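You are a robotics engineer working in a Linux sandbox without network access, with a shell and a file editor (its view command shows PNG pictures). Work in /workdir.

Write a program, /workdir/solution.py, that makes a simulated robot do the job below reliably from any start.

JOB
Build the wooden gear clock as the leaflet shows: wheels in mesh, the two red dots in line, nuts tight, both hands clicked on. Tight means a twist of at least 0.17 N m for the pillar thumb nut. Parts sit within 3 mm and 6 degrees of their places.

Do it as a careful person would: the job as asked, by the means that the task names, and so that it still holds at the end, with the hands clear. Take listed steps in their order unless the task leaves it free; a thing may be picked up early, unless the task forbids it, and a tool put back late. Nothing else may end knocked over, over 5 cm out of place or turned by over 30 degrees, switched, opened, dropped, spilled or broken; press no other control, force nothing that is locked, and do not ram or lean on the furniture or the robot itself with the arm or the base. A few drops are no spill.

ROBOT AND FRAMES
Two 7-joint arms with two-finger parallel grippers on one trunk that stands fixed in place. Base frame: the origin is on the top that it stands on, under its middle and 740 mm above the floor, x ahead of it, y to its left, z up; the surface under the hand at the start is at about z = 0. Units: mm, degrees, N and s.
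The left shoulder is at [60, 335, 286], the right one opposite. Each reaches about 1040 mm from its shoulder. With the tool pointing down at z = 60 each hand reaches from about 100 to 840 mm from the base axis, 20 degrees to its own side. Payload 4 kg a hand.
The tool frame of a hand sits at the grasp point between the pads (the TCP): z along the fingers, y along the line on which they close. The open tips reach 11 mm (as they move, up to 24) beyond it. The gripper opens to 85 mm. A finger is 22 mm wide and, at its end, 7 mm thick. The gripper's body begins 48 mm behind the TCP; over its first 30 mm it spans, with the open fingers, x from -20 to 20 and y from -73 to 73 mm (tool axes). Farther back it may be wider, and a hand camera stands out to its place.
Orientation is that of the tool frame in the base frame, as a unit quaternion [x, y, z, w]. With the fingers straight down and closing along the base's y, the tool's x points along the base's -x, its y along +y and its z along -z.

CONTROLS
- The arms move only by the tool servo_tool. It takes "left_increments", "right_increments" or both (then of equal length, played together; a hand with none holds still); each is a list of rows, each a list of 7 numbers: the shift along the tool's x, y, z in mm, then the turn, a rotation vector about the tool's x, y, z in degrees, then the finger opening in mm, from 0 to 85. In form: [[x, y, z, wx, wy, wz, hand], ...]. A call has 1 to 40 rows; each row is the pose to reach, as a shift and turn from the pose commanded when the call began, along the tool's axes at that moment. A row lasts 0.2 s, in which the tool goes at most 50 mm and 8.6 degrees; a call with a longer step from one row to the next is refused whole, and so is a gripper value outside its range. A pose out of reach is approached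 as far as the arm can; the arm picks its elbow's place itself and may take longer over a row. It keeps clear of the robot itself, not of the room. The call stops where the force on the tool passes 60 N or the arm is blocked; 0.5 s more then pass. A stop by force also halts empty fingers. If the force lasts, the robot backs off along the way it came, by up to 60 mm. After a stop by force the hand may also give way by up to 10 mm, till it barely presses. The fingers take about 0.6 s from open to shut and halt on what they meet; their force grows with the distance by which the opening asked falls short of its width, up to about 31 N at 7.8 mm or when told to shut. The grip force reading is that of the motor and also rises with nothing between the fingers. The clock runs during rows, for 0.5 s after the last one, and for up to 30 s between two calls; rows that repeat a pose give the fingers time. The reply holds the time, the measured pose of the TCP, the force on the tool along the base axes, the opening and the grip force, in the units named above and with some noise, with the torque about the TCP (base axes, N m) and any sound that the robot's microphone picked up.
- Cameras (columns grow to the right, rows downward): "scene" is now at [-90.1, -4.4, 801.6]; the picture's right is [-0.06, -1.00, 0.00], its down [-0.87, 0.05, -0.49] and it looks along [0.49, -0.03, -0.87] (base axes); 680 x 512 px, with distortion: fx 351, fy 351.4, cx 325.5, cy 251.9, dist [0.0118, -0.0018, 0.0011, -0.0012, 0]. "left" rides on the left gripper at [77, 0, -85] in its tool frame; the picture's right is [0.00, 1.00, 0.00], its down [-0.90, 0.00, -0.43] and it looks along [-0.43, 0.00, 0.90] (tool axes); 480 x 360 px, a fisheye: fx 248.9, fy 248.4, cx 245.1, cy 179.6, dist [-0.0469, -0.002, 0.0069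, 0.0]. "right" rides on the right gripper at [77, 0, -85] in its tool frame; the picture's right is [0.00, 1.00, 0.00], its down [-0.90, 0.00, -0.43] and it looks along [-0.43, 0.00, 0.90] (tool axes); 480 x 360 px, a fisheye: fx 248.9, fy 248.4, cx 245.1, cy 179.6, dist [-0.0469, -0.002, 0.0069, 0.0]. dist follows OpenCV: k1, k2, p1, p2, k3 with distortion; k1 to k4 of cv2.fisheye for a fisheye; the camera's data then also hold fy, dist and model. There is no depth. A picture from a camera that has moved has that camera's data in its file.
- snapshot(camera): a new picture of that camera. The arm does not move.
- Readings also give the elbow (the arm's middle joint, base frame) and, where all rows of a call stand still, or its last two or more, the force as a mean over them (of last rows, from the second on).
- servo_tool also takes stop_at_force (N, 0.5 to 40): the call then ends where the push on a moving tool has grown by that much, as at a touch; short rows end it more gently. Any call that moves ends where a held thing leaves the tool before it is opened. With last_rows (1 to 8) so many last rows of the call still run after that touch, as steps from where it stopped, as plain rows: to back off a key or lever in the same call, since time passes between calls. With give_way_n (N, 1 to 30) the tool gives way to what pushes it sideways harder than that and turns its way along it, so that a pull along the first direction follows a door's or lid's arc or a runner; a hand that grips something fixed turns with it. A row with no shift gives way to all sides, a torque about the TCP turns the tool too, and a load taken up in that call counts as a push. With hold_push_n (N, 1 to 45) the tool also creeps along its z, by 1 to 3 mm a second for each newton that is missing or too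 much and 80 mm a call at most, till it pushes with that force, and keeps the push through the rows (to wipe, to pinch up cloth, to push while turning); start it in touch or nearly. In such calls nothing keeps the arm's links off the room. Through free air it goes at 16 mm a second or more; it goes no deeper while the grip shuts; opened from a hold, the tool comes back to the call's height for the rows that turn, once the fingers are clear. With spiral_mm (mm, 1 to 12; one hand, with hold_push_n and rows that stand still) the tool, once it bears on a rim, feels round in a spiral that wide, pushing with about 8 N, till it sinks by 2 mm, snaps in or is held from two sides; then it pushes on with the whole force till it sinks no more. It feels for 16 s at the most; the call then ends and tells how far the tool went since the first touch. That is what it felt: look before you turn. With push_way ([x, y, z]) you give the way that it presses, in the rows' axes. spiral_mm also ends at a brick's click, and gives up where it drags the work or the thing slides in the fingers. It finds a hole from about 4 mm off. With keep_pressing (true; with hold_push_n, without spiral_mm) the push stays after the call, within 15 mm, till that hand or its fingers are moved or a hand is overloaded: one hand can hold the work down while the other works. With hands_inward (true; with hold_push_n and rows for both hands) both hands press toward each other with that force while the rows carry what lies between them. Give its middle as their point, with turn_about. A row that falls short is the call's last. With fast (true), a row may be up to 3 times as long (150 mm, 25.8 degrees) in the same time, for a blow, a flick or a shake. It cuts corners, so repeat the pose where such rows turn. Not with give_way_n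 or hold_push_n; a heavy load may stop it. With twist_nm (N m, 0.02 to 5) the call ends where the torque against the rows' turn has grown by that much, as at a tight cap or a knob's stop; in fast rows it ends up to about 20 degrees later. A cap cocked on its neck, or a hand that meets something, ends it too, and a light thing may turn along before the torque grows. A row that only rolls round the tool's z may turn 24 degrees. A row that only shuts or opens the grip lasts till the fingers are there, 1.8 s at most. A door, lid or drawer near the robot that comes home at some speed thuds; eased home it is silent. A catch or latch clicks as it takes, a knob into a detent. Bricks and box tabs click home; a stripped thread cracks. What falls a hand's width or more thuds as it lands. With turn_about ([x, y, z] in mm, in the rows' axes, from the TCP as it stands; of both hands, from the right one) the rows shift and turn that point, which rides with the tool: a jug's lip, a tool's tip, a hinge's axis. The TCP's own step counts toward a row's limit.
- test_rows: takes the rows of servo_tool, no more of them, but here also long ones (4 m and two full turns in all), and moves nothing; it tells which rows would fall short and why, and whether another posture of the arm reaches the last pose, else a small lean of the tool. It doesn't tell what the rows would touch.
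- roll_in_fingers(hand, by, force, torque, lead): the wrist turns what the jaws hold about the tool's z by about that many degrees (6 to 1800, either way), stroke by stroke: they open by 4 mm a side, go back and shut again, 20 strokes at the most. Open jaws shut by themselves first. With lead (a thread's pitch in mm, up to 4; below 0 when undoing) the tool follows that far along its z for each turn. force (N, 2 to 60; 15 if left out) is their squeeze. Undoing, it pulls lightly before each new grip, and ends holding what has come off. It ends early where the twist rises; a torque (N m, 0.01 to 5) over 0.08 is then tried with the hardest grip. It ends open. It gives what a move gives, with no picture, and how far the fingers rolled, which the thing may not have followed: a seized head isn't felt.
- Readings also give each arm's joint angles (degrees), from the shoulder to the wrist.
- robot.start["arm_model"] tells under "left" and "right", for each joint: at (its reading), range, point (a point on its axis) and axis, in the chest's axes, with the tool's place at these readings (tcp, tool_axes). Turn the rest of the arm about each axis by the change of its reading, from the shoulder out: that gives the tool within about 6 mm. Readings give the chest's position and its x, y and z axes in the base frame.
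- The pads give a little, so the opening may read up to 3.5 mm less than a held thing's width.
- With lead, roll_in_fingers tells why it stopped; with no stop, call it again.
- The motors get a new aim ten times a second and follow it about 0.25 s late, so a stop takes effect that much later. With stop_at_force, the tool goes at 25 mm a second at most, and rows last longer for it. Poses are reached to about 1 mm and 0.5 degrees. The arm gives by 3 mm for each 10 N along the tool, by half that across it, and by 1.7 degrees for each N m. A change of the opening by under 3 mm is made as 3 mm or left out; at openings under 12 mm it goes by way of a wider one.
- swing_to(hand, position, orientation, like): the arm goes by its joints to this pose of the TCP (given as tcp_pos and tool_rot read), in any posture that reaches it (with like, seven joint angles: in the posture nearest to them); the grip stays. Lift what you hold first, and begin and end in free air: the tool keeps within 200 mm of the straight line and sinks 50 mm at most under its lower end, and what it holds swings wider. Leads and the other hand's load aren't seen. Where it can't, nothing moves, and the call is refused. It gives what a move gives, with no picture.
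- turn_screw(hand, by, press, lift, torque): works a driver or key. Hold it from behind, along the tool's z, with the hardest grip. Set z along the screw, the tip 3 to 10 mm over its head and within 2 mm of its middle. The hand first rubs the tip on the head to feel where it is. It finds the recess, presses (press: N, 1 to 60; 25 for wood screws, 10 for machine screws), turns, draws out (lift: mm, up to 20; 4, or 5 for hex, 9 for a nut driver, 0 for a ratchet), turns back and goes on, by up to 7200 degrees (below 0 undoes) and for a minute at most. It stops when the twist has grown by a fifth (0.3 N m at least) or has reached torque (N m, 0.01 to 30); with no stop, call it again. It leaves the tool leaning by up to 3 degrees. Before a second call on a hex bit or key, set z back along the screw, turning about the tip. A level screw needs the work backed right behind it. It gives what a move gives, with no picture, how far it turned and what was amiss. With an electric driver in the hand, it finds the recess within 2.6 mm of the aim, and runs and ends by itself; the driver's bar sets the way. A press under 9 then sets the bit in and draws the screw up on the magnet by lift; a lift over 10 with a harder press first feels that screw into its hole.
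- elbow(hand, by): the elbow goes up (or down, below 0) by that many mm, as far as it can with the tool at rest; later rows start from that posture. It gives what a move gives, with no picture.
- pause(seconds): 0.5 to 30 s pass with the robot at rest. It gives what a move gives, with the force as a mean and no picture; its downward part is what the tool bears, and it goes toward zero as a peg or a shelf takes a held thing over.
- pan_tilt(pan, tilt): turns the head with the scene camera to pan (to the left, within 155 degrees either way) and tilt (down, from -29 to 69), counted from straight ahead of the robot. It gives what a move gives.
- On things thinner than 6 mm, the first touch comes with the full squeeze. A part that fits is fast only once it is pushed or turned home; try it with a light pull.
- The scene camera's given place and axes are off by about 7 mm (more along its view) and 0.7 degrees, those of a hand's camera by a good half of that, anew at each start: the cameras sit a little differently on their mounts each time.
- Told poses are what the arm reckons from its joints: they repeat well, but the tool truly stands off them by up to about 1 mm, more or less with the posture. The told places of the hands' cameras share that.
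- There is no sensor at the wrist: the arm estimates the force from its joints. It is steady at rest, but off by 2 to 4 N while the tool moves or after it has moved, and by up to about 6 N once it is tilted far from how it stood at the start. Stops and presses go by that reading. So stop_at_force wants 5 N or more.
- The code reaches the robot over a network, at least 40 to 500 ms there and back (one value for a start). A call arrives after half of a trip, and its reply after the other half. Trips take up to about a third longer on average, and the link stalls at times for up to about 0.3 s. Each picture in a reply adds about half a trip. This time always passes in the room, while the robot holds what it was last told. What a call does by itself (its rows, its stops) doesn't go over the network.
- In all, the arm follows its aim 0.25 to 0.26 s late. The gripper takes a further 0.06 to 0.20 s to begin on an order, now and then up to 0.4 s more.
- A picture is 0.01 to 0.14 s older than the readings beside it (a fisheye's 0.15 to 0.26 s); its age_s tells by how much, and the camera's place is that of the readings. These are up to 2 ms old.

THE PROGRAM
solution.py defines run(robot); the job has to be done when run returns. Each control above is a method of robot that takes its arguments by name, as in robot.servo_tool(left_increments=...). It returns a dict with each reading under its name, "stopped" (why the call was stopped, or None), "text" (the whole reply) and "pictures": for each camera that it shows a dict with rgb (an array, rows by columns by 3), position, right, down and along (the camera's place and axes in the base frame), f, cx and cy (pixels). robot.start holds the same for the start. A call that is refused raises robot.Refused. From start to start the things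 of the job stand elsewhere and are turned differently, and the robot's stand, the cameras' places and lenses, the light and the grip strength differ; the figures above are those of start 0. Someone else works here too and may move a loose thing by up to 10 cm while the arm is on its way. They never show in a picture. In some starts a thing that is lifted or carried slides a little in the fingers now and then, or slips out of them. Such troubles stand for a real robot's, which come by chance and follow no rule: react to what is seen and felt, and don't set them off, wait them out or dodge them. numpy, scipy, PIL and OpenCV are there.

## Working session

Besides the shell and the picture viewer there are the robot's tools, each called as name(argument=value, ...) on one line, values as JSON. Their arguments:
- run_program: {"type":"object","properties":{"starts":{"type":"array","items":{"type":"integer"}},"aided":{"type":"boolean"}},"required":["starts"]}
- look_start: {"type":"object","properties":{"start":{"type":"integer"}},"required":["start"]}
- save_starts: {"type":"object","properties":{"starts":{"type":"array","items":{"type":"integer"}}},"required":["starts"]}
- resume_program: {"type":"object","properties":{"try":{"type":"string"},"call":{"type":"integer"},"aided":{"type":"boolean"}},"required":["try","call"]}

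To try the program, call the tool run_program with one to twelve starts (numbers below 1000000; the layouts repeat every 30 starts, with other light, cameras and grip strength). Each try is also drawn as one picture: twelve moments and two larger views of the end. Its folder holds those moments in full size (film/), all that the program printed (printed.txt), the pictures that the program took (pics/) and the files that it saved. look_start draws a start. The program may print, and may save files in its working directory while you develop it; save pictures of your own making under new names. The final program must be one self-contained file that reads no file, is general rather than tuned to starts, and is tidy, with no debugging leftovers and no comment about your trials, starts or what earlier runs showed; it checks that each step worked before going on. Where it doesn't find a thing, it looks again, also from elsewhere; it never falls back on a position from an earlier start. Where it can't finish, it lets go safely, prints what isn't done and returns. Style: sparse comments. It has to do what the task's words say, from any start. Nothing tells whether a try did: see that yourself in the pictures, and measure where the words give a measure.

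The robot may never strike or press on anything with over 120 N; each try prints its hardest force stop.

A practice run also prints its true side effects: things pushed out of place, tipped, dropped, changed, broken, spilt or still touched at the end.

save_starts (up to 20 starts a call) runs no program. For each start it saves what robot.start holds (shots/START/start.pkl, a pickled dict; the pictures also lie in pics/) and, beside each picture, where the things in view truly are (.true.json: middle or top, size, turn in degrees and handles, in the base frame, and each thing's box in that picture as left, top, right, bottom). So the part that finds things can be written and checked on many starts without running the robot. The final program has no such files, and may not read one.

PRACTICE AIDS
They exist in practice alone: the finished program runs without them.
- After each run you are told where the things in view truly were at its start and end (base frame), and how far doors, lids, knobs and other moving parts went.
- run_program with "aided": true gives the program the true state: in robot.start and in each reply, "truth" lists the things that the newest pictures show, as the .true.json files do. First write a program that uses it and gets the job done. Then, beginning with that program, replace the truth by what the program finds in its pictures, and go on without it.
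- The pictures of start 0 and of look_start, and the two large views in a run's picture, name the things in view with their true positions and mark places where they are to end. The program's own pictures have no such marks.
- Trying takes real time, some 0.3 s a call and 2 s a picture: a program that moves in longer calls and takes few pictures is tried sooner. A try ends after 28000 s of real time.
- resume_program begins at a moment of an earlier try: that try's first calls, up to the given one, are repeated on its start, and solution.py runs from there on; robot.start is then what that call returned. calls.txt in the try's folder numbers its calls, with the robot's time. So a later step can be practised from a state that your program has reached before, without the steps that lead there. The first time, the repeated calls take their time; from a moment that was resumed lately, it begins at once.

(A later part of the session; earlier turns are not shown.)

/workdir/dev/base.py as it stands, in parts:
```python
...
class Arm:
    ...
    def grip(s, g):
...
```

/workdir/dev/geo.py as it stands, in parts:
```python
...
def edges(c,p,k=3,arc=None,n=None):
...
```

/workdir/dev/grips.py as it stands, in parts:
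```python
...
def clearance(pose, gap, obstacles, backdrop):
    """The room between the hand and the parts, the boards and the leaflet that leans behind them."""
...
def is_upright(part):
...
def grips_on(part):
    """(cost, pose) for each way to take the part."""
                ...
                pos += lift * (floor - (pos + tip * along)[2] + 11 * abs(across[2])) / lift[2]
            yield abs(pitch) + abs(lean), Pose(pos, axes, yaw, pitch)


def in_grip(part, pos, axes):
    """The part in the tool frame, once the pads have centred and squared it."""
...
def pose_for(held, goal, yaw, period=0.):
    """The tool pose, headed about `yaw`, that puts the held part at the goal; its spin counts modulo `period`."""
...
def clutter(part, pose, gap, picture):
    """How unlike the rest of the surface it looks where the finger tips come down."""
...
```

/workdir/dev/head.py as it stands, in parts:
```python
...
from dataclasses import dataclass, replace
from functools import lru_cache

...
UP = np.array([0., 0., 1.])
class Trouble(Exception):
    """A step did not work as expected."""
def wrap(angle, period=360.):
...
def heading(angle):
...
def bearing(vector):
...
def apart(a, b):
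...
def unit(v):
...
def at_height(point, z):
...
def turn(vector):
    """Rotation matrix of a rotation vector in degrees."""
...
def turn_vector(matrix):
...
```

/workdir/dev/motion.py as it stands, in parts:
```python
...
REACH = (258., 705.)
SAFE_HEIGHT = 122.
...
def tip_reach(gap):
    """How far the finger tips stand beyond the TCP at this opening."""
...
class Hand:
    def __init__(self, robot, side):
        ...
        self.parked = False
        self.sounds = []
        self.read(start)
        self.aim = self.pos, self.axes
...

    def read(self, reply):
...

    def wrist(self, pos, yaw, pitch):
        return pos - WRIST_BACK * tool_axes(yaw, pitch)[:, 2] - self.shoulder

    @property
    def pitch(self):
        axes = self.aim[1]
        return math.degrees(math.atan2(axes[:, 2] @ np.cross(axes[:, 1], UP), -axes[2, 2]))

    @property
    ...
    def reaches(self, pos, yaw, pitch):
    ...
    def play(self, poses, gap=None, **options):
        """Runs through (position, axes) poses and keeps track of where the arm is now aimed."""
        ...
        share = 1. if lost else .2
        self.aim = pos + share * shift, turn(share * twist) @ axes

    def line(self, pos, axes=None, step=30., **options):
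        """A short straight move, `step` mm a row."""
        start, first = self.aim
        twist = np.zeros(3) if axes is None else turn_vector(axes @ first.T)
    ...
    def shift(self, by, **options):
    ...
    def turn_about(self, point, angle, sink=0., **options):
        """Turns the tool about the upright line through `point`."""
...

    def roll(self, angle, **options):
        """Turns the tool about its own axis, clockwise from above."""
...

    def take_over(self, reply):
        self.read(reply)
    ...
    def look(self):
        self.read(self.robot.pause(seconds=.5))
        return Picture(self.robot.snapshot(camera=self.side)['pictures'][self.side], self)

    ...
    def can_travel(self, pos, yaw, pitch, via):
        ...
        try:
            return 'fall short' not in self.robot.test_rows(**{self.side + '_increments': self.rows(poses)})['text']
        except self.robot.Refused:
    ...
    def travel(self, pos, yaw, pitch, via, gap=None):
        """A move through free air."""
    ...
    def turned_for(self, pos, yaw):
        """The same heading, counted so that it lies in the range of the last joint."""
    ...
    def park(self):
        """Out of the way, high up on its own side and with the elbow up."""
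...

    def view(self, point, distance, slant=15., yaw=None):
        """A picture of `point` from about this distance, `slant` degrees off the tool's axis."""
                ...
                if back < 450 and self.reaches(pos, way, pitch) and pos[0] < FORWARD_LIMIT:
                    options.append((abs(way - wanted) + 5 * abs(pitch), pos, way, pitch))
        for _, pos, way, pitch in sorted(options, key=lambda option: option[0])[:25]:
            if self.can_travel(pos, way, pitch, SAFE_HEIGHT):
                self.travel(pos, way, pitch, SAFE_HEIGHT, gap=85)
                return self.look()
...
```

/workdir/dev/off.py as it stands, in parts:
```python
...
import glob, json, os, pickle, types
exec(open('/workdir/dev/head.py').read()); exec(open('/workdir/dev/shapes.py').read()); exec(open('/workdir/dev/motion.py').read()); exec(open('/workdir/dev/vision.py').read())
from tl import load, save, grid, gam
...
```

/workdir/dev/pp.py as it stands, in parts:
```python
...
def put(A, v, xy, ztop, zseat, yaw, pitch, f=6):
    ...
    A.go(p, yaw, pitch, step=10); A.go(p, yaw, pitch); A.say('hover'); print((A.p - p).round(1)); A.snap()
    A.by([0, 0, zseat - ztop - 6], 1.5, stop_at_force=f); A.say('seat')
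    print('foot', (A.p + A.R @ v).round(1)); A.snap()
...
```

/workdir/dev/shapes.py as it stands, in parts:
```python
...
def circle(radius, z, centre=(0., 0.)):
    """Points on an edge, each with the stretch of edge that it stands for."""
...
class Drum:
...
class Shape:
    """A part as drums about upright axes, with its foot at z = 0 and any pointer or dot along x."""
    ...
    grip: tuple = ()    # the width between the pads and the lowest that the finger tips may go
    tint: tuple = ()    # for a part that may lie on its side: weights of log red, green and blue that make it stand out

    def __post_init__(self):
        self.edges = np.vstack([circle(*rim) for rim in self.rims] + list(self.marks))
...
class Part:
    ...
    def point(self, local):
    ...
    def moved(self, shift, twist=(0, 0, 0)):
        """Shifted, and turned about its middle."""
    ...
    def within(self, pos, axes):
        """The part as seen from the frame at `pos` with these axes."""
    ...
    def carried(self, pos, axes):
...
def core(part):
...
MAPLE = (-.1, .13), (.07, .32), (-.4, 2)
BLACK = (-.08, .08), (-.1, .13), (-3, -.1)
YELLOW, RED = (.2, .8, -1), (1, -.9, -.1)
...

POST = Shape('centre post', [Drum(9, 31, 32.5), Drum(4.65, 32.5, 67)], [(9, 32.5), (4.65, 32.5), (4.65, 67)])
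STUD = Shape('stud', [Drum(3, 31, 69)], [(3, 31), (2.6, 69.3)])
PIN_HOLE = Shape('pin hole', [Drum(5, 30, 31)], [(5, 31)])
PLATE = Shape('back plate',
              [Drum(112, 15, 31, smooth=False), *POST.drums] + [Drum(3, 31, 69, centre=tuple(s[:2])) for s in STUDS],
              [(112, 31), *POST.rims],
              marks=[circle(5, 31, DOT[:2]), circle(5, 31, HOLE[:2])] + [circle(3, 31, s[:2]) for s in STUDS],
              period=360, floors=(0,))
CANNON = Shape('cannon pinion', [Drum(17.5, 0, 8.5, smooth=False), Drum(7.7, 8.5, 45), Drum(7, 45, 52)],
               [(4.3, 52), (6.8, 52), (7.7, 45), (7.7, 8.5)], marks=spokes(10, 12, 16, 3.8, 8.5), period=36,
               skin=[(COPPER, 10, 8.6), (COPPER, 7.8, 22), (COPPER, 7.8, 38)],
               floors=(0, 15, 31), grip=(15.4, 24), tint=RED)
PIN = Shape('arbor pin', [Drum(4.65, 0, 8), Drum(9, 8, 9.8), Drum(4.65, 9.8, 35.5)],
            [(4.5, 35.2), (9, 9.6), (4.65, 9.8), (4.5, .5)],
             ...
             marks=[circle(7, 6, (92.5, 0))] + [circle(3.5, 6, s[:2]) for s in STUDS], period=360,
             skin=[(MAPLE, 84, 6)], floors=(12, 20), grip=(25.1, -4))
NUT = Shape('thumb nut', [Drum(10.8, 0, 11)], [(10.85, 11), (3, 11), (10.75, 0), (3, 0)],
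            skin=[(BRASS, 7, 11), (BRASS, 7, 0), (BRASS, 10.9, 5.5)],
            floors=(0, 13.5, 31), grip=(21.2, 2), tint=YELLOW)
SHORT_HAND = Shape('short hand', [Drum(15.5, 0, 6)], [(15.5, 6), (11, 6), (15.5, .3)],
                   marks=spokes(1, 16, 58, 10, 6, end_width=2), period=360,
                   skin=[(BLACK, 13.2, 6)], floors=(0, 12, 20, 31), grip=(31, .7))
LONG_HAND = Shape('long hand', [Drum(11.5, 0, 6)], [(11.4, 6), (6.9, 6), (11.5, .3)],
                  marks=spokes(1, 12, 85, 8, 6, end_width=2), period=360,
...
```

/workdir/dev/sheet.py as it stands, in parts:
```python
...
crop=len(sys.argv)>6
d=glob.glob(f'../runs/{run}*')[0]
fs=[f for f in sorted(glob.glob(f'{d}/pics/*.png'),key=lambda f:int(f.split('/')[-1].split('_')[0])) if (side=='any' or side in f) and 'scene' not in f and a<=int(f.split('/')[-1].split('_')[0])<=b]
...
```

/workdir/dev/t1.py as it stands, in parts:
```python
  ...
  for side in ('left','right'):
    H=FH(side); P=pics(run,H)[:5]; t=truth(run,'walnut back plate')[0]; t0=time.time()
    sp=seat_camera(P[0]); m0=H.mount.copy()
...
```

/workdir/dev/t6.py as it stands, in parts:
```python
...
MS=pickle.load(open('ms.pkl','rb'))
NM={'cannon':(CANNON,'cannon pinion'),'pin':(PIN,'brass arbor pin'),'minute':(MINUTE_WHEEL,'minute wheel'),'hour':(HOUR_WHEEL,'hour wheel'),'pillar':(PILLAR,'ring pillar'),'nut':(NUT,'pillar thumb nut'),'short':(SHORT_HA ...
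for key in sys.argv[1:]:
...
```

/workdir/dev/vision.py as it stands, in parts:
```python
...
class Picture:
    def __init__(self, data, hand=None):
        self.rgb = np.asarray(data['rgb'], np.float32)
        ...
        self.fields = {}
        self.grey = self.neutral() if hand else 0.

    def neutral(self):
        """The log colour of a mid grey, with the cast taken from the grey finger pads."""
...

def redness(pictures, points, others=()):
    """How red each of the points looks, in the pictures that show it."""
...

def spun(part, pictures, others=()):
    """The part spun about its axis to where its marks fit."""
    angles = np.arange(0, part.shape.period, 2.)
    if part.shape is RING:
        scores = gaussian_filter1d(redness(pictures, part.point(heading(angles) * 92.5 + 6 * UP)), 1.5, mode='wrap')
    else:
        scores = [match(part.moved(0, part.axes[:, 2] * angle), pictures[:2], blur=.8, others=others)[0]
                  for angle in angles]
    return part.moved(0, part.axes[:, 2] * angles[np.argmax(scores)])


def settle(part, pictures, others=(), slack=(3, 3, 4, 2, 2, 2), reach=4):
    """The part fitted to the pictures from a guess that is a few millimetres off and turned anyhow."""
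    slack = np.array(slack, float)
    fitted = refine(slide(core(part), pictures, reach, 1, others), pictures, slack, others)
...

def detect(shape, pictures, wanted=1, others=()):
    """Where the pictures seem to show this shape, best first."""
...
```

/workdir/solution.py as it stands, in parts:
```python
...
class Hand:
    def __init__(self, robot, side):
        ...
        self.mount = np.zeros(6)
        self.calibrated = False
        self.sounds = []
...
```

View /workdir/v/a.png

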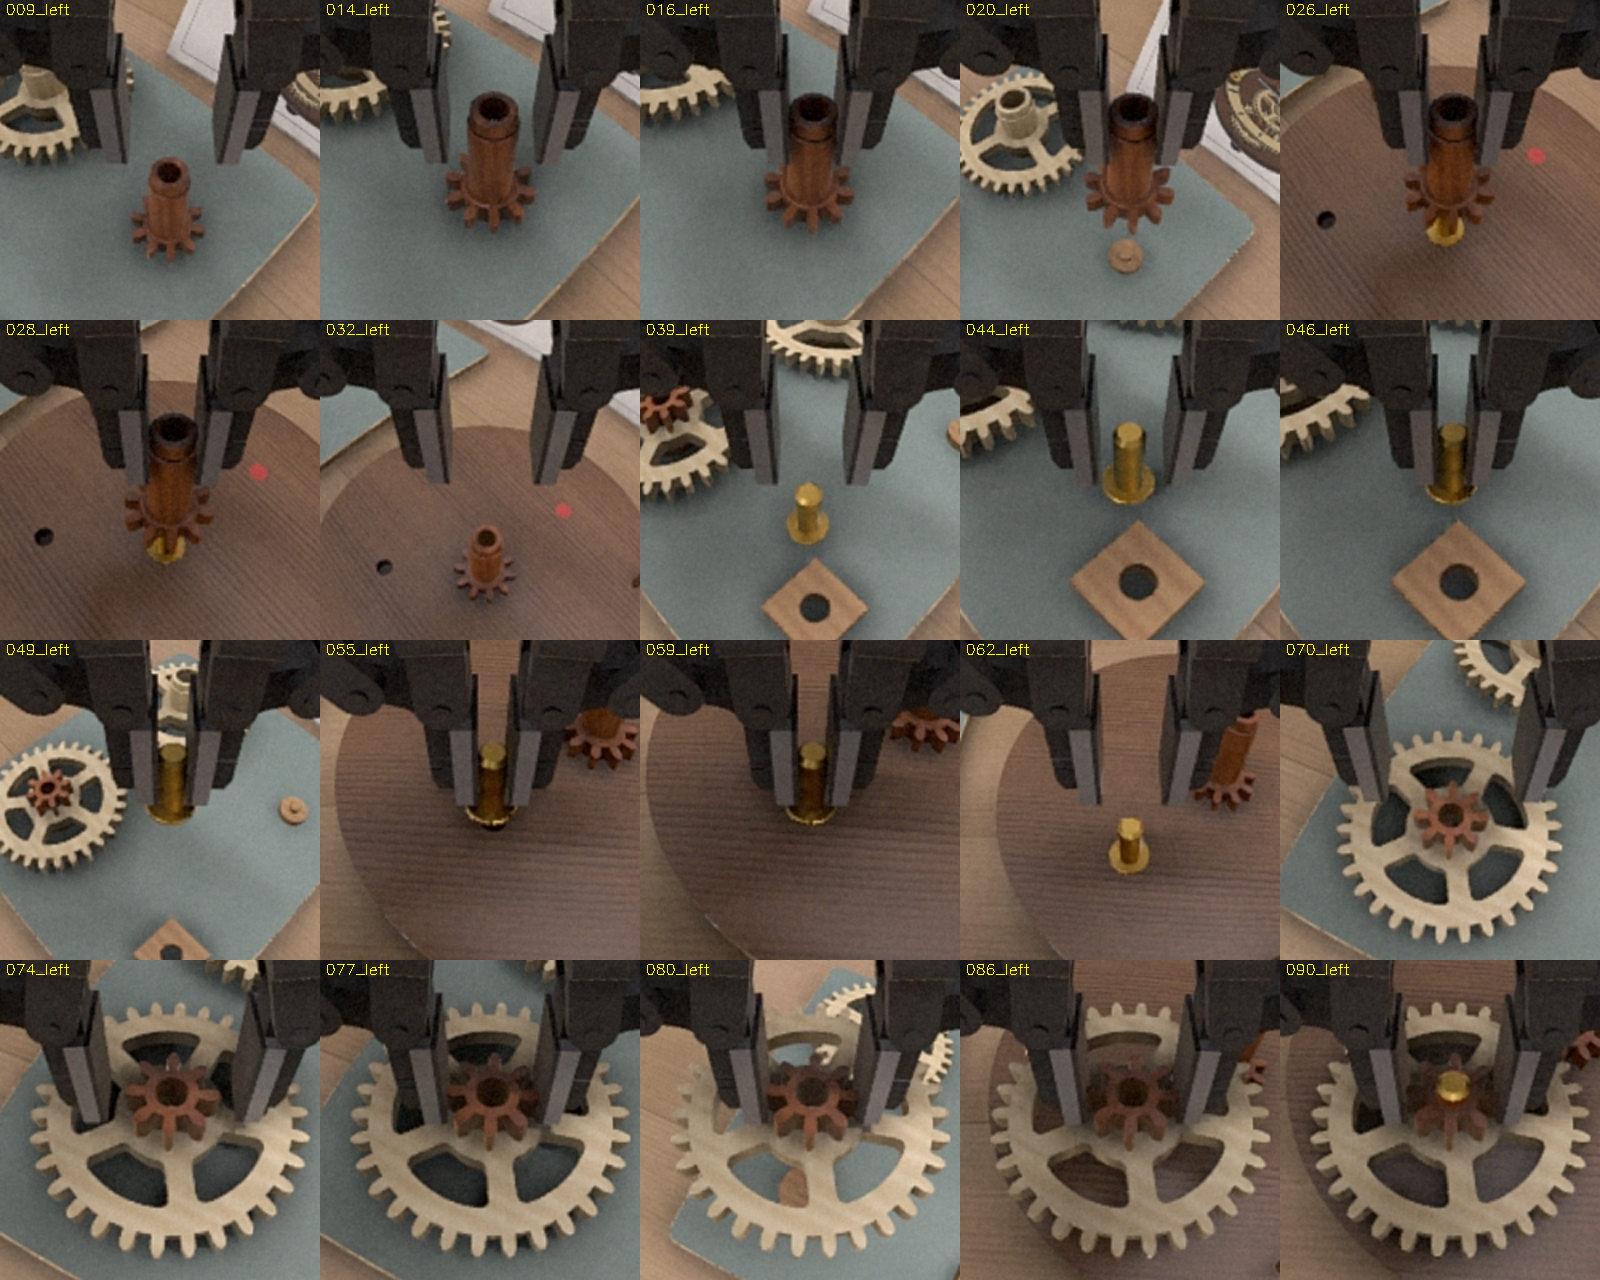

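```bash
cd /workdir/dev; mkdir -p bak; cp *.py bak/; python3 - <<'E'
import re
def sub(f,a,b,n=1):
    s=open(f).read(); assert s.count(a)>=1,(f,a); open(f,'w').write(s.replace(a,b) if n==0 else s.replace(a,b,n))
sub('head.py','from functools import lru_cache','from functools import cached_property, lru_cache')
# shapes
sub('shapes.py',"""    def __post_init__(self):""","""    dot: tuple = ()     # the middle of its red dot

    def __post_init__(self):""")
sub('shapes.py',"make it stand out\n\n    dot","make it stand out\n    dot")
s=open('shapes.py').read()
a=s.index("POST = Shape("); b=s.index("CANNON = Shape(")
s=s[:a]+'''PLATE = Shape('back plate',
              [Drum(112, 15, 31, smooth=False), Drum(9, 31, 32.5), Drum(4.65, 32.5, 67)]
              + [Drum(3, 31, 69, centre=tuple(stud[:2])) for stud in STUDS],
              [(112, 31), (9, 32.5), (4.65, 32.5), (4.65, 67)],
              marks=[circle(5, 31, DOT[:2]), circle(5, 31, HOLE[:2])]
              + [circle(*rim, stud[:2]) for stud in STUDS for rim in ((3, 31), (2.6, 69.3))],
              period=360, skin=[(WALNUT, 72, 31.1), (WALNUT, 109, 31.1)], floors=(0,), dot=(DOT[0], 0, 31.1))
'''+s[b:]
s=s.replace("BLACK = (","WALNUT = (.08, .5), (0, .3), (-2, 1)\nBLACK = (")
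s=s.replace("floors=(12, 20), grip=(25.1, -4))","floors=(12, 20), grip=(25.1, -4), dot=(92.5, 0, 6.1))")
s+='''

def around(shape, centre):
    """The shape with only those edges that lie near the upright line through `centre`."""
    near = np.hypot(*(shape.edges[:, :2] - centre[:2]).T) < 12.4
    drums = [replace(d, smooth=d.smooth and d.radius < 12.4 and apart(d.centre, centre) < 1) for d in shape.drums]
    return replace(shape, drums=drums, rims=[], marks=[shape.edges[near]])


def either_way_up(part):
    """The part, and its mirror image where both of its ends are alike."""
    if part.shape in (PILLAR, NUT):
        return [part, part.moved(0, part.axes[:, 0] * 180)]
    return [part]
'''
open('shapes.py','w').write(s)
# vision
sub('vision.py',"""        self.grey = self.neutral() if hand else 0.

    def neutral(self):""","""
    @cached_property
    def grey(self):""")
s=open('vision.py').read()
a=s.index("def redness("); b=s.index("def settle(")
s=s[:a]+'''def spun(part, pictures, others=()):
    """The part spun about its axis to where its marks fit, and its dot looks red."""
    def merit(turned):
        reds = [0.]
        for picture in pictures if part.shape.dot else ():
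            dot = turned.point([part.shape.dot])
            if picture.shows(dot, [turned, *others])[0]:
                reds.append((np.log(sample(picture.rgb, picture.project(dot))[0] + 10) - picture.grey) @ RED)
        return match(turned, pictures[:2], blur=.8, others=others)[0] + .25 * max(reds)

    return max((part.moved(0, part.axes[:, 2] * angle) for angle in np.arange(0, part.shape.period, 2.)), key=merit)


'''+s[b:]
a=s.index("def detect(")
s=s[:a]+'''def fallen(shape, pictures, others=()):
    """Fits of the shape on its side, wherever its colour stands out and no known part explains that."""
    found, explained = [], [other.middle for other in others]
    for picture in pictures if shape.tint else ():
        for spot in tinted_spots(shape, picture):
            if all(np.linalg.norm(np.cross(unit(spot - picture.eye), p - picture.eye)) > 14 for p in explained):
                found.append(lying(shape, pictures, spot, picture.eye, others))
                explained += [found[-1].middle] if found[-1].score > SURE else []
    return distinct(found)
'''
s=s.replace("def __init__(self, data, hand=None):","def __init__(self, data, hand):")
open('vision.py','w').write(s)
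sub('grips.py',"yield abs(pitch) + abs(lean), Pose","yield math.hypot(pitch, lean), Pose")
# motion
sub('motion.py',"        self.sounds = []\n","        self.load = 0.\n        self.sounds = []\n")
sub('motion.py',"""        self.aim = pos + share * shift, turn(share * twist) @ axes
""","""        self.aim = pos + share * shift, turn(share * twist) @ axes
        if self.gap < self.load - 4:
            self.load = 0.
            raise Trouble('the part slipped out of the fingers')
""")
s=open('motion.py').read()
a=s.index("    def roll("); b=s.index("    def take_over(")
s=s[:a]+'''    def roll(self, angle, sink=0., **options):
        """Turns the tool about its own axis, clockwise from above."""
        pos, axes = self.aim
        n = math.ceil(abs(angle) / 23)
        self.play([(pos, axes @ turn(UP * angle * k / n)) for k in range(1, n + 1)], **options)

    def set_gap(self, gap):
        self.load = 0.
        self.play([self.aim], gap=gap)

'''+s[b:]
s=s.replace("def roll(self, angle, sink=0., **options)","def roll(self, angle, **options)")
s=s.replace("def view(self, point, distance, slant=15., yaw=None):","def view(self, point, distance, slant=15., yaw=None, lean=0.):")
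s=s.replace("5 * abs(pitch), pos","5 * abs(pitch - lean), pos")
s=s.replace("self.travel(pos, way, pitch, SAFE_HEIGHT, gap=85)","self.travel(pos, way, pitch, SAFE_HEIGHT + 30 * bool(self.load), gap=None if self.load else 85)")
open('motion.py','w').write(s)
E
cat > task.py <<'E'


# ---------------------------------------------------------------- the job

@dataclass(eq=False)
class Seat:
    """Where a part belongs, in the frame of the plate."""
    shape: Shape
    pos: np.ndarray
    entry: float         # the height of its foot as it meets what it slides onto
    spin: float = 0.
    period: float = 0.   # the turn after which it fits again; 0 if it fits anyhow
    mate: Shape = None   # the pinion that it has to mesh with


CENTRE = np.zeros(3)
SEATS = [Seat(CANNON, at_height(CENTRE, 33), 67),
         Seat(PIN, at_height(HOLE, 23), 31),
         Seat(MINUTE_WHEEL, at_height(HOLE, 33), 58.5, period=360 / 30, mate=CANNON),
         Seat(HOUR_WHEEL, at_height(CENTRE, 42), 85, period=360 / 32, mate=PINION),
         *[Seat(PILLAR, at_height(stud, 31), 70) for stud in STUDS],
         Seat(RING, at_height(CENTRE, 55), 70, period=360),
         *[Seat(NUT, at_height(stud, 66.5), 70) for stud in STUDS],
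         Seat(SHORT_HAND, at_height(CENTRE, 71.5), 77, spin=55, period=360),
         Seat(LONG_HAND, at_height(CENTRE, 79), 85, spin=-60, period=360)]
NUT_HOME = 61.
TIGHT = .25
SPARE = 10.
PROBES = [np.zeros(3), np.zeros(3)] + [heading(angle) * reach for reach, count in ((1., 4), (1.9, 8))
                                       for angle in np.arange(count) * 360 / count]


def overlap(a, b):
    return a.holds(b.middle) or b.holds(a.middle)


def peek_place(pose, height):
    """From here the camera sees past the held part onto its seat."""
    return at_height(pose.pos + heading(pose.yaw) * 65, height)


class Job:
    def __init__(self, robot):
        self.robot = robot
        self.hands = Hand(robot, 'left'), Hand(robot, 'right')
        self.plate = None
        self.levels = {}
        self.todo = list(SEATS)
        self.built = []
        self.loose = []
        self.last_seen = None
        self.failed_grips = []
        self.way_back = None

    @property
    def clock(self):
        """The plate with all that has been put on it."""
        return replace(self.plate, shape=joined(self.built))

    def goal(self, seat):
        return upright(seat.shape, self.plate.point(seat.pos), self.plate.spin + seat.spin)

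    def others(self, part):
        return [self.clock] + [other for other in self.loose
                               if apart(other.pos, part.pos) < 180 and other is not part and not overlap(other, part)]

    def use(self, hand):
        for other in self.hands:
            if other is not hand:
                other.park()
        if hand.side in self.levels:
            self.plate = replace(self.plate, pos=at_height(self.plate.pos, self.levels[hand.side]))

    # ------------------------------------------------------------ finding things

    def sweep(self, hand, x=300., distance=310., ys=(430, 290, 150, 10, -130)):
        self.use(hand)
        pictures = []
        for y in ys:
            try:
                pictures.append(hand.view(np.array([x, hand.sign * y, 20.]), distance, 0, hand.sign * 90))
            except Trouble:
                continue
        return pictures

    def find_plate(self, hand, pictures=(), held=None):
        for x in (300., 200., 400., None):
            others = [held.carried(*pictures[-1].tool[:2])] if held and pictures else []
            found = standing(joined(self.built), pictures, others) if pictures else []
            log('plate?', [(p.pos, p.spin, p.score) for p in found[:2]])  #DBG
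            if found and max(p.score for p in found) > SURE:
                plate = max(found, key=lambda p: p.score)
                level = self.levels.get(hand.side, plate.pos[2])
                self.plate = upright(PLATE, at_height(plate.pos, level), plate.spin)
                return
            pictures = self.sweep(hand, x, ys=(150, 10, -130)) if x else ()
        raise Trouble('the back plate is not to be seen')

    def calibrate(self, hand):
        """Sweeps this side of the table and learns how the camera sits on the hand."""
        for attempt in range(3):
            pictures = self.sweep(hand)
            for picture in pictures:
                hand.mount = np.zeros(6)
                score = seat_camera(picture)
                log('pads', score, hand.mount)  #DBG
                if score > .65:
                    break
            self.find_plate(hand, pictures)
            top = self.plate.point(PLATE_TOP * UP)
            views = [hand.view(top, 215, 12, bearing(top - hand.shoulder) + hand.sign * way, lean)
                     for way, lean in ((130, 0), (220, 0), (130, 10), (45, -20))]
            views += nearest_views(pictures, top, 2)
            plate = refine(self.plate, views, [5, 5, 5, .3, .3, 3], reaches=(7, 5, 3, 2, 1.5, 1.5), mount_slack=MOUNT_SLACK)
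            scores = [match(plate, [view])[0] for view in views]
            log('calibrated', hand.side, hand.mount, plate.pos, plate.spin, plate.tilt, scores, err(plate))  #DBG
            if min(scores) > SURE:
                self.plate = upright(PLATE, plate.pos, plate.spin)
                self.levels[hand.side] = plate.pos[2]
                return pictures
        raise Trouble(f'the {hand.side} camera does not agree with the arm')

    def lacking(self, shape, least=0.):
        return sum(seat.shape is shape for seat in self.todo) - sum(p.shape is shape and p.score > least for p in self.loose)

    def take_stock(self, sweeps, shapes):
        """Adds what the pictures show of these shapes to the loose parts; gives the less likely finds."""
        found = list(self.loose)
        for search in (standing, fallen):
            others = [self.clock] + [part for part in self.loose if part.score > .5]
            for shape in shapes:
                if search is standing or self.lacking(shape, .5) > 0:
                    found += [part for pictures in sweeps if pictures for part in search(shape, pictures, others)]
            self.loose, spare = [], []
            for part in sorted(found, key=lambda p: -p.score):
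                if part.score > .25 and not any(overlap(part, other) for other in [self.clock, *self.loose, *spare]):
                    (self.loose if self.lacking(part.shape) > 0 else spare).append(part)
        for part in self.loose + spare: log('   stock' if part in self.loose else '   spare', part.shape.name, part.middle, part.tilt, part.score, err(part))  #DBG
        return spare

    def survey(self):
        for hand in self.hands:
            hand.park()
        sweeps = [self.calibrate(hand) for hand in self.hands]
        self.take_stock(sweeps, list(dict.fromkeys(seat.shape for seat in self.todo)))

    def guesses(self, shape):
        """Places where a part of this shape may be, looking further and further for it."""
        def known():
            return sorted((part for part in self.loose if part.shape is shape), key=lambda part: -part.score)

        def seen_in(pictures):
            spare = self.take_stock([pictures], [shape])
            return known() + [part for part in spare if part.shape is shape][:1]

        yield from known()
        spot = at_height(self.plate.pos if self.last_seen is None else self.last_seen, 20)
        hands = sorted(self.hands, key=lambda hand: apart(spot, hand.shoulder))
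        self.use(hands[0])
        yield from seen_in([hands[0].view(spot, 250, slant) for slant in (-5, 22)])
        for x, distance, ys in ((300., 310., (430, 290, 150, 10)), (170., 230., (520, 410, 300, 190, 80, -30)),
                                (400., 230., (520, 410, 300, 190, 80, -30))):
            for hand in hands:
                yield from seen_in(self.sweep(hand, x, distance, ys))

    def inspect(self, hand, guess):
        """The part as two close pictures show it."""
        self.use(hand)
        big = guess.shape.radius > 60
        pictures = [hand.view(guess.middle, 260 if big else 180, slant) for slant in ((4, 18) if big else (-3, 27))]
        others = self.others(guess)
        if is_upright(guess):
            level = upright(guess.shape, guess.middle - UP * guess.shape.height / 2, guess.spin)
            part = settle(level, pictures, others, (3, 3, 4, 0, 0, 2), reach=6)
            leaning = rated(refine(part, pictures, (3, 3, 4, 10, 10, 2), others, reaches=(4, 3, 2, 1.5)), pictures, others)
            log('   leaning', leaning.tilt, leaning.score, part.score)  #DBG
            if leaning.tilt > 3 and leaning.score > part.score + .04:
                part = leaning
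        else:
            part = lying(guess.shape, pictures, guess.middle, pictures[0].eye, others)
        log('inspected', hand.side, part.shape.name, part.pos, part.tilt, part.spin, part.score, err(part))  #DBG
        for picture in pictures: show('inspect', picture, [part], others)  #DBG
        return part, pictures[0]

    def find(self, seat):
        for guess in self.guesses(seat.shape):
            hand = min(self.hands, key=lambda hand: self.effort(hand, guess, seat))
            part, picture = self.inspect(hand, guess)
            self.loose = [other for other in self.loose if other is not guess]
            if part.score > SURE:
                self.last_seen = part.middle
                return hand, part, picture
            self.last_seen = guess.middle if guess.score > SURE else self.last_seen
        raise Trouble('it is not to be seen')

    # ------------------------------------------------------------ planning

    def room(self, pose, width, parts):
        return clearance(pose, width + SPARE, parts, self.plate.pos[0] + 170)

    def carrying_height(self, held):
        return max(SAFE_HEIGHT, 100 + math.hypot(held.pos[0], held.pos[2]))

    def placings(self, hand, held, seat):
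        """Tool poses that seat the held part, those that need little turning first."""
        goal, clock = self.goal(seat), self.clock
        for swing in [0] if seat.period == 360 else sorted(range(-180, 180, 15), key=abs):
            pose = pose_for(held, goal, hand.yaw + swing, seat.period)
            pose.yaw = hand.turned_for(pose.pos, pose.yaw)
            places = pose.pos, peek_place(pose, self.carrying_height(held))
            if all(hand.reaches(place, pose.yaw + play, pose.pitch) for place in places for play in (-8, 8)):
                if self.room(pose, seat.shape.grip[0], [clock]) > 2:
                    yield pose

    def grips(self, hand, part, seat, picture=None):
        """The best few (cost, part, pose) with which this hand can both take the part and seat it."""
        width, others, plans = part.shape.grip[0], self.others(part), []
        ways = [(cost, twin, pose) for twin in either_way_up(part) for cost, pose in grips_on(twin)]
        for cost, twin, pose in sorted(ways, key=lambda way: way[0]):
            if len(plans) >= (40 if picture else 1):
                break
            pose.yaw = hand.turned_for(pose.pos, pose.yaw)
            if not all(hand.reaches(pose.pos + UP * lift, pose.yaw, pose.pitch) for lift in (0, 50)):
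                continue
            room = self.room(pose, width, others)
            if room < 1 or not any(self.placings(hand, in_grip(twin, pose.pos, pose.axes), seat)):
                continue
            cost += abs(pose.yaw - hand.yaw) / 25 + 3 * max(0., 5 - room)
            cost += sum(40 for side, yaw in self.failed_grips if side == hand.side and abs(wrap(yaw - pose.yaw, 180)) < 25)
            plans.append((cost + (40 * clutter(twin, pose, width + SPARE, picture) if picture else 0), twin, pose))
        return sorted(plans, key=lambda plan: plan[0])

    def effort(self, hand, part, seat):
        plans = self.grips(hand, part, seat)
        refusals = sum(side == hand.side for side, _ in self.failed_grips)
        return (plans[0][0] if plans else 500) + apart(part.pos, hand.shoulder) / 12 + 15 * refusals

    # ------------------------------------------------------------ taking and seating

    def take(self, hand, part, seat, picture):
        """Grips and lifts the part; gives it in the tool frame."""
        width = part.shape.grip[0]
        plans = self.grips(hand, part, seat, picture)
        for cost, part, pose in plans:
            if hand.can_travel(pose.pos, pose.yaw, pose.pitch, SAFE_HEIGHT):
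                break
        else:
            self.loose.append(part)
            self.failed_grips += [(hand.side, 0.), (hand.side, 90.)]
            raise Trouble(f'the {hand.side} hand cannot get at it')
        log('grip', hand.side, len(plans), cost, pose.pos, pose.yaw, pose.pitch)  #DBG
        hand.travel(pose.pos + 35 * UP, pose.yaw, pose.pitch, SAFE_HEIGHT, gap=width + SPARE)
        pictures, others = [hand.look()], self.others(part)
        seen = rated(refine(slide(part, pictures, 2, 1, others), pictures, (1.5, 1.5, .3, 0, 0, 1), others), pictures, others)
        log('hover', seen.pos - part.pos, seen.score, err(seen)); show('hover', pictures[0], [seen], others)  #DBG
        if seen.score < .3:
            raise Trouble('it is no longer where it was')
        pose.pos = pose.pos + (seen.pos - part.pos) * [1, 1, 0]
        hand.line(pose.pos, pose.axes, step=4, stop_at_force=8)
        if hand.stopped and hand.pos[2] > pose.pos[2] + 4:
            self.failed_grips.append((hand.side, pose.yaw))
            raise Trouble('the fingers came down on something')
        hand.set_gap(max(0., width - 9))
        log('closed', hand.gap, hand.pos - pose.pos, hand.force)  #DBG
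        if abs(hand.gap - width) > 3.5:
            self.failed_grips.append((hand.side, pose.yaw))
            raise Trouble('the fingers did not close on it')
        hand.load, self.way_back = hand.gap, pose
        held = in_grip(seen, hand.pos, hand.axes)
        hand.shift(UP * 25, step=5)
        return held

    def in_hand(self, hand, held, picture):
        """The held part as the picture shows it, for it may have slid or swung between the pads."""
        pictures, axes = [picture], hand.axes
        part = held.carried(hand.pos, axes)
        if 0 < part.shape.period < 360:
            part = spun(part, pictures)
        fit = refine(part, pictures, (1, .3, .3, .5, 1, 3), frame=axes, reaches=(4, 3, 2, 1.5))
        slid = [slide(part.moved(0, axes[:, 1] * lean), pictures, 8, 1, ways=axes.T[::2]) for lean in range(-20, 21, 5)]
        slid = refine(max(slid, key=lambda p: p.score), pictures, (3, .3, 3, .5, 6, 3), frame=axes, reaches=(4, 3, 2, 1.5))
        log('in hand', held.pos, (fit.pos - part.pos) @ axes, turn_vector(fit.axes @ part.axes.T) @ axes, fit.score, '| slid', (slid.pos - part.pos) @ axes, turn_vector(slid.axes @ part.axes.T) @ axes, slid.score, err(fit))  #DBG
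        if slid.score > fit.score + .1:
            fit = slid
        show('held', picture, [fit])  #DBG
        return fit.within(hand.pos, axes)

    def track_plate(self, picture, seat, others=()):
        """Fits the whole clock to the picture and then the edges round the seat; False if it is not there."""
        clock, pictures = self.clock, [picture]
        clock = refine(slide(clock, pictures, 5, 1, others), pictures, (3, 3, 0, 0, 0, 2), others, reaches=(5, 3, 2, 1.5))
        log('plate', clock.pos - self.plate.pos, wrap(clock.spin - self.plate.spin), clock.score, err(clock))  #DBG
        if clock.score < .3:
            return False
        if seat.shape is not RING:
            near = refine(replace(clock, shape=around(clock.shape, seat.pos)), pictures, (.7, .7, 0, 0, 0, 0), others, reaches=(2, 1.5))
            log('   near', near.pos - clock.pos, near.score); show('seat', picture, [near], others, near.point(at_height(seat.pos, seat.entry)))  #DBG
            clock = near if near.score > .3 else clock
        else: show('seat', picture, [clock], others)  #DBG
        self.plate = replace(clock, shape=PLATE)
        return True

    def align(self, hand, held, seat):
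        """Brings the held part just over its seat; gives the part and the pose that seats it."""
        for attempt in range(3):
            height = self.carrying_height(held)
            for pose in self.placings(hand, held, seat):
                if all(hand.can_travel(p, pose.yaw, pose.pitch, height) for p in (peek_place(pose, height), pose.pos)):
                    break
            else:
                raise Trouble('it cannot be seated as it lies in the fingers')
            hand.travel(peek_place(pose, height), pose.yaw, pose.pitch, height)
            picture = hand.look()
            held = self.in_hand(hand, held, picture)
            if not self.track_plate(picture, seat, [held.carried(hand.pos, hand.axes)]):
                self.find_plate(hand, [picture], held)
                continue
            pose = pose_for(held, self.goal(seat), pose.yaw, seat.period)
            if not hand.reaches(pose.pos, pose.yaw, pose.pitch):
                continue
            over = pose.pos + UP * (seat.entry + 4 - seat.pos[2])
            hand.line(at_height(over, max(over[2], height)), pose.axes)
            hand.line(over, pose.axes, step=10)
            picture = hand.look()
            held = self.in_hand(hand, held, picture)
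            plate = self.plate
            if self.track_plate(picture, seat, [held.carried(hand.pos, hand.axes)]) and apart(plate.pos, self.plate.pos) < 3:
                self.plate = self.plate if seat.shape is RING else plate
                return held, pose_for(held, self.goal(seat), pose.yaw, seat.period)
        raise Trouble('its seat cannot be made out')

    def lower(self, hand, held, seat):
        """Down until the part meets something; gives the height of its foot on the plate's scale."""
        def foot():
            return held.carried(hand.pos, hand.axes).pos[2] - self.plate.pos[2]

        hand.shift(UP * (seat.pos[2] - 2.5 - foot()), step=1.3, stop_at_force=6)
        log('lowered', foot(), (held.carried(hand.pos, hand.axes).pos - self.goal(seat).pos), hand.force, bool(hand.stopped))  #DBG
        return foot()

    def insert(self, hand, held, seat):
        for index, probe in enumerate(PROBES):
            if index in (0, 1, 6):
                held, pose = self.align(hand, held, seat)
            hand.line(pose.pos + turn(UP * pose.yaw) @ probe + UP * (seat.entry + 3 - seat.pos[2]), pose.axes, step=5)
            foot = self.lower(hand, held, seat)
            if foot < seat.entry - 1.6:
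                break
            hand.shift(UP * 4, step=5)
        else:
            raise Trouble('it does not go onto its seat')
        for wiggle in (.4, -.8, .2, .4):
            if foot < seat.pos[2] + 1.8 or seat.period == 360:
                break
            hand.shift(UP * .8)
            hand.turn_about(self.goal(seat).pos, wiggle * (seat.period or 15))
            foot = self.lower(hand, held, seat)
        return held

    def let_go(self, hand):
        """Opens the fingers a little and draws them up."""
        if hand.opening < hand.gap + 3:
            hand.set_gap(min(85., hand.gap + SPARE))
        if hand.pos[2] < SAFE_HEIGHT + 8:
            hand.line(at_height(hand.aim[0], SAFE_HEIGHT + 12), step=12)

    def put_back(self, hand):
        """Sets a held part down where it was taken from."""
        if hand.load:
            pose = self.way_back
            hand.travel(pose.pos + 20 * UP, pose.yaw, pose.pitch, SAFE_HEIGHT + 30)
            hand.line(pose.pos - 3 * UP, step=1.5, stop_at_force=6)
        self.let_go(hand)

    def seated(self, hand, seat, slant=30):
        """The part as a picture shows it on its seat, or None."""
        goal = self.goal(seat)
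        picture = hand.view(goal.middle, 240 if seat.shape is RING else 150, 12 if seat.shape is RING else slant)
        if not self.track_plate(picture, replace(seat, shape=RING), [goal]):
            self.find_plate(hand, [picture])
        goal, others = self.goal(seat), [replace(self.clock, shape=joined([p for p in self.built if apart(p.pos, seat.pos) > 1]))]
        rise = (seat.entry - seat.pos[2]) / 2
        part = slide(core(goal).moved(UP * rise), [picture], rise + 7, .5, ways=UP[None])
        part = replace(part, shape=seat.shape)
        if seat.shape.period:
            part = spun(part, [picture])
        part = rated(refine(part, [picture], (.3, .3, 2, 0, 0, 2)), [picture])
        log('seated?', part.pos - goal.pos, wrap(part.spin - goal.spin), part.score, err(part)); show('seated', picture, [part])  #DBG
        return part if part.score > .3 else None

    def set_mesh(self, seat):
        """Chooses the wheel's turn so that its teeth drop between those of the pinion."""
        hand = self.hands[0] if self.hands[1].parked else self.hands[1]
        below = next(part for part in self.built if part.shape.drums is seat.mate.drums)
        pinion = replace(below, shape=seat.mate).carried(self.plate.pos, self.plate.axes)
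        pictures = [hand.view(pinion.middle, 160, 8)]
        pinion = refine(slide(below.carried(self.plate.pos, self.plate.axes), pictures, 4, 1), pictures, (2, 2, 0, 0, 0, 0))
        pinion = refine(spun(replace(pinion, shape=seat.mate), pictures), pictures, (.3, .3, 0, 0, 0, 3))
        log('mate', pinion.spin, pinion.score); show('mate', pictures[0], [pinion])  #DBG
        toward = bearing(seat.pos - below.pos)
        phase = (toward + self.plate.spin - pinion.spin) / seat.mate.period
        seat.spin = toward + 180 - (.5 - phase) * seat.period

    # ------------------------------------------------------------ fastening

    def screw_down(self, hand, seat, nut):
        width = NUT.grip[0]
        pos = nut.pos + UP * (2.5 + tip_reach(width))
        hand = hand if hand.reaches(pos, hand.turned_for(pos, hand.yaw), 0) or np.linalg.norm(hand.wrist(pos, 0, 0)) > REACH[0] else self.hands[hand is self.hands[0]]
        self.use(hand)
        yaw = bearing(pos - hand.shoulder) + hand.sign * 180 + 135
        hand.travel(at_height(pos + heading(yaw) * 65, SAFE_HEIGHT), yaw, 0, SAFE_HEIGHT, gap=width + SPARE)
        pictures = [hand.look()]
        nut = refine(slide(nut, pictures, 4, 1), pictures, (2, 2, 0, 0, 0, 0))
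        log('nut', nut.pos, nut.score, err(nut)); show('nut', pictures[0], [nut])  #DBG
        pos = at_height(nut.pos, pos[2])
        hand.line(at_height(pos, SAFE_HEIGHT))
        hand.line(pos, step=4, stop_at_force=8)
        strokes = int((nut.pos[2] - self.plate.pos[2] - NUT_HOME - .2) / .75)
        for stroke in range(min(strokes, 7)):
            hand.set_gap(width - 9)
            hand.shift(-.75 * UP)
            hand.roll(270, twist_nm=.12)
            tight = hand.stopped
            log('stroke', stroke, hand.gap, hand.pos - pos, hand.force, hand.stopped, hand.joints[6], nut_truth(self.robot, hand))  #DBG
            hand.set_gap(width + SPARE)
            if tight:
                break
            hand.roll(-270)
        for attempt in range(8):
            hand.take_over(self.robot.roll_in_fingers(hand=hand.side, by=360, force=15, torque=TIGHT, lead=1.))
            hand.opening = hand.gap
            log('rolled', hand.pos - pos, hand.gap, hand.stopped, nut_truth(self.robot, hand))  #DBG
            if hand.stopped:
                break
        tight = 'twist' in (hand.stopped or '')
        hand.set_gap(width + SPARE)
        self.let_go(hand)
        nut = self.seated(hand, seat)
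        if not (tight and nut and nut.pos[2] - self.plate.pos[2] < NUT_HOME + 1.8):
            raise Trouble('it has not screwed down tight')
        return nut

    def click_on(self, hand, seat, part):
        gap = 2 * seat.shape.rims[1][0] + 2.5
        pos = at_height(self.goal(seat).pos, part.pos[2] + seat.shape.height + tip_reach(gap))
        hand.travel(pos + 12 * UP, hand.yaw, 0, SAFE_HEIGHT, gap=gap)
        hand.shift(-9 * UP, step=3, stop_at_force=8)
        for force in (14, 24, 38):
            hand.shift(-UP * (6 + .35 * force), step=1, stop_at_force=force)
            log('pressed', force, hand.pos - pos, hand.force, hand.stopped, hand.sounds)  #DBG
            hand.line(at_height(hand.aim[0], pos[2] + 2))
            if hand.clicked:
                break
        self.let_go(hand)
        if not hand.clicked:
            raise Trouble('it has not clicked on')

    # ------------------------------------------------------------ the steps

    def attempt(self, seat):
        if seat.mate:
            self.set_mesh(seat)
        hand, part, picture = self.find(seat)
        try:
            held = self.take(hand, part, seat, picture)
            hand.sounds.clear()
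            self.insert(hand, held, seat)
        except Trouble:
            self.last_seen = self.last_seen if hand.load else hand.pos
            self.put_back(hand)
            raise
        self.let_go(hand)
        self.last_seen = self.goal(seat).pos
        part = self.seated(hand, seat)
        if not part:
            raise Trouble('it has not stayed on its seat')
        if part.pos[2] > self.goal(seat).pos[2] + (6 if seat.shape in (SHORT_HAND, LONG_HAND) else 2.5):
            self.loose.append(part)
            raise Trouble('it has not gone all the way down')
        if seat.shape is NUT:
            self.screw_down(hand, seat, part)
        elif seat.shape in (SHORT_HAND, LONG_HAND) and not hand.clicked:
            self.click_on(hand, seat, part)
        self.built.append(upright(seat.shape, at_height(seat.pos, NUT_HOME) if seat.shape is NUT else seat.pos, part.spin - self.plate.spin))

    def build(self):
        while self.todo:
            seat, self.failed_grips, self.last_seen = self.todo[0], [], None
            checkpoint(self)  #DBG
            for attempt in range(5, -1, -1):
                try:
                    self.attempt(seat)
                    break
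                except Trouble as trouble:
                    log('TROUBLE', seat.shape.name, trouble)  #DBG
                    if not attempt or attempt <= 6 - MAX_TRIES:  #DBG
                        raise Trouble(f'{seat.shape.name}: {trouble}')  #DBG
                    if not attempt:
                        raise Trouble(f'{seat.shape.name}: {trouble}')
            log('DONE', seat.shape.name)  #DBG
            self.todo.pop(0)


def run(robot):
    robot = Spy(robot)  #DBG
    job = Job(robot)
    try:
        if not restore(job):  #DBG
            job.survey()
        job.build()
    except (Trouble, robot.Refused) as trouble:
        print(f'Stopped at {trouble}.')
    for hand in job.hands:
        try:
            job.put_back(hand)
            hand.park()
        except (Trouble, robot.Refused) as trouble:
            print(f'Could not move clear: {trouble}.')
    if job.todo:
        print('Not fitted:', ', '.join(seat.shape.name for seat in job.todo) + '.')
    else:
        print('The clock is built.')
E
python3 - <<'E'
s=open('/workdir/dev/motion.py').read()
s=s.replace('''    def wrist(self, pos, yaw, pitch):''','''    @property
    def clicked(self):
        return any('snap' in sound or 'click' in sound for sound in self.sounds)

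    def wrist(self, pos, yaw, pitch):''')
open('/workdir/dev/motion.py','w').write(s)
E
cat > dbg.py <<'E'


# ---- development only
import base64, pickle, time, traceback
DBG = dict(call=CALL0, t=0., truth=[], n=0, t0=time.time())
NAMES = {'back plate': 'walnut back plate', 'arbor pin': 'brass arbor pin', 'thumb nut': 'pillar thumb nut',
         'short hand': 'short black pointer', 'long hand': 'long black pointer'}


def fmt(x):
    if isinstance(x, (float, np.floating)):
        return '%.2f' % x if abs(x) < 10 else '%.1f' % x
    if isinstance(x, (np.ndarray, list, tuple)):
        return '[' + ' '.join(fmt(v) for v in x) + ']'
    return str(x)


def log(*a):
    with open('log.txt', 'a') as f:
        f.write('%d %.0fs ' % (DBG['call'], DBG['t']) + ' '.join(fmt(x) for x in a) + '\n')


def err(part):
    name = NAMES.get(part.shape.name, part.shape.name)
    T = [t for t in DBG['truth'] if t['name'] == name]
    if not T:
        return ''
    mid = part.point([0, 0, 35]) if 'plate' in name else part.point([{'short hand': 25.5, 'long hand': 42}.get(part.shape.name, 0), 0, part.shape.height / 2])
    t = min(T, key=lambda t: np.linalg.norm(mid - t['centre']))
    return 'ERR' + fmt((mid - t['centre']).round(1)) + ' T%d' % t['tilt'] + (' S%.1f' % wrap(part.spin - t['yaw'] - 90, part.shape.period) if part.shape.period else '')


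def nut_truth(robot, hand):
    if not DBG['truth']:
        return ''
    robot.snapshot(camera=hand.side)
    return [(t['name'][:8], t['centre'], t['yaw'], t['tilt']) for t in DBG['truth'] if ('nut' in t['name'] and apart(t['centre'], hand.pos) < 30) or 'plate' in t['name']]


def show(tag, p, parts, others=(), centre=None):
    c = p.project(parts[0].middle if centre is None else centre)
    r = 14 if centre is not None else max(14, parts[0].shape.radius, parts[0].shape.height / 2)
    half = float(np.clip(1.6 * r * p.pixels_per_mm(parts[0].middle), 35, 200))
    zoom = 160 / half
    M = np.array([[zoom, 0, zoom * (half - c[0])], [0, zoom, zoom * (half - c[1])]], float)
    im = cv2.warpAffine((255 * (p.rgb / 255) ** .8).astype(np.uint8), M, (320, 320), flags=cv2.INTER_CUBIC)
    for q in parts:
        for u, v in p.project(p.trace(q, others)[0]) @ M[:, :2].T + M[:, 2]:
            if 0 <= u < 319 and 0 <= v < 319:
                im[int(v):int(v) + 2, int(u):int(u) + 2] = (0, 255, 255)
    im = np.ascontiguousarray(im[::-1, ::-1, ::-1])
    DBG['n'] += 1
    cv2.putText(im, '%d %s %.2f' % (DBG['call'], tag, parts[0].score), (4, 14), 0, .5, (0, 255, 255))
    DBG.setdefault('ims', []).append((DBG['call'], tag, cv2.imencode('.jpg', im)[1].tobytes()))
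    with open('shown.pkl', 'wb') as f:
        pickle.dump(DBG['ims'], f)


class Spy:
    def __init__(self, robot):
        self.robot, self.start, self.Refused = robot, robot.start, robot.Refused
        DBG['truth'] = robot.start.get('truth', [])

    def __getattr__(self, name):
        def call(**kw):
            DBG['call'] += 1
            try:
                o = getattr(self.robot, name)(**kw)
            except self.Refused as e:
                log('REFUSED', name, e)
                raise
            DBG['t'] = o.get('time', DBG['t'])
            if name == 'snapshot':
                DBG['truth'] = o.get('truth', [])
            if name == 'test_rows':
                if 'fall short' in o['text']:
                    log('   ~', o['text'][-170:].replace('\n', ' '))
            else:
                extra = [l for l in o['text'].splitlines() if l.startswith('heard') or 'short' in l[:60] or (l.startswith('stopped') and 'stop_at_force' not in kw)]
                if extra:
                    log('   !', name, ' | '.join(extra)[:260])
            return o
        return call


SHAPES = {s.name: s for s in (PLATE, CANNON, PIN, MINUTE_WHEEL, HOUR_WHEEL, PILLAR, RING, NUT, SHORT_HAND, LONG_HAND)}


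def checkpoint(job):
    pack = lambda p: (p.shape.name, p.pos.tolist(), p.axes.tolist(), float(p.score))
    state = dict(plate=pack(job.plate), levels={k: float(v) for k, v in job.levels.items()}, done=len(SEATS) - len(job.todo), built=[pack(p) for p in job.built],
                 loose=[pack(p) for p in job.loose], mounts=[h.mount.tolist() for h in job.hands], parked=[h.parked for h in job.hands])
    with open('states.txt', 'a') as f:
        f.write('%d %r\n' % (DBG['call'], state))
    log('== step', state['done'], job.todo[0].shape.name, 'real %.0f' % (time.time() - DBG['t0']))
    if state['done'] >= STOP_AT:
        raise Trouble('dev stop')


def restore(job):
    if not STATE:
        return False
    unpack = lambda p: Part(SHAPES[p[0]], np.array(p[1]), np.array(p[2]), p[3])
    job.plate, job.levels, job.todo = unpack(STATE['plate']), STATE['levels'], SEATS[STATE['done']:]
    job.built, job.loose = [unpack(p) for p in STATE['built']], [unpack(p) for p in STATE['loose']]
    for h, m, k in zip(job.hands, STATE['mounts'], STATE['parked']):
        h.mount, h.parked = np.array(m), k
    return True
E
cat > mk.py <<'E'
# usage: mk.py [final] [stop=N] [tries=N] [resume=RUN:STEP]
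import sys, glob, re, ast, os
os.chdir('/workdir/dev')
o = dict(a.split('=') if '=' in a else (a, 1) for a in sys.argv[1:])
src = [open(f + '.py').read().strip('\n') for f in ('head', 'shapes', 'vision', 'motion', 'grips', 'task')]
text = '\n\n\n'.join(src) + '\n'
if 'final' in o:
    text = text.replace("        if not restore(job):  #DBG\n            job.survey()", "        job.survey()")
    text = ''.join(l for l in text.splitlines(True) if '#DBG' not in l)
else:
    state, call = None, 0
    if 'resume' in o:
        run, step = o['resume'].split(':')
        d = glob.glob(f'../runs/{run}*')[0]
        for l in open(d + '/states.txt'):
            c, s = l.split(' ', 1); s = ast.literal_eval(s)
            if s['done'] == int(step): state, call = s, int(c)
        print('resume', os.path.basename(d), 'call', call)
    text += f"\n\nSTATE, CALL0, STOP_AT, MAX_TRIES = {state!r}, {call}, {o.get('stop', 99)}, {o.get('tries', 6)}\n" + open('dbg.py').read()
compile(text, 'solution.py', 'exec')
open('../solution.py', 'w').write(text)
print(len(text.splitlines()), 'lines')
E
cat > shown.py <<'E'
# usage: shown.py RUN from to [ncols] [tags]
import sys,glob,pickle,cv2,numpy as np
from tl import grid
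d=glob.glob(f'/workdir/runs/{sys.argv[1]}*')[0]; a,b=int(sys.argv[2]),int(sys.argv[3]); n=int(sys.argv[4]) if len(sys.argv)>4 else 5
tags=sys.argv[5].split(',') if len(sys.argv)>5 else None
ims=[cv2.imdecode(np.frombuffer(x,np.uint8),1) for c,t,x in pickle.load(open(d+'/shown.pkl','rb')) if a<=c<=b and (not tags or t in tags)]
cv2.imwrite('/workdir/v/a.png',grid(ims,n)); print(len(ims))
E
python3 mk.py stop=2 tries=2; cat ../runs/008*/calls.txt | head -8; python3 -m pyflakes ../solution.py 2>&1 | head
```

```text
1568 lines
1 1.6 s servo_tool
2 1.8 s test_rows
3 2.6 s servo_tool
4 4.5 s servo_tool
5 5.8 s servo_tool
6 6.8 s servo_tool
7 7.9 s servo_tool
8 8.0 s snapshot
python3.13: No module named pyflakes
```

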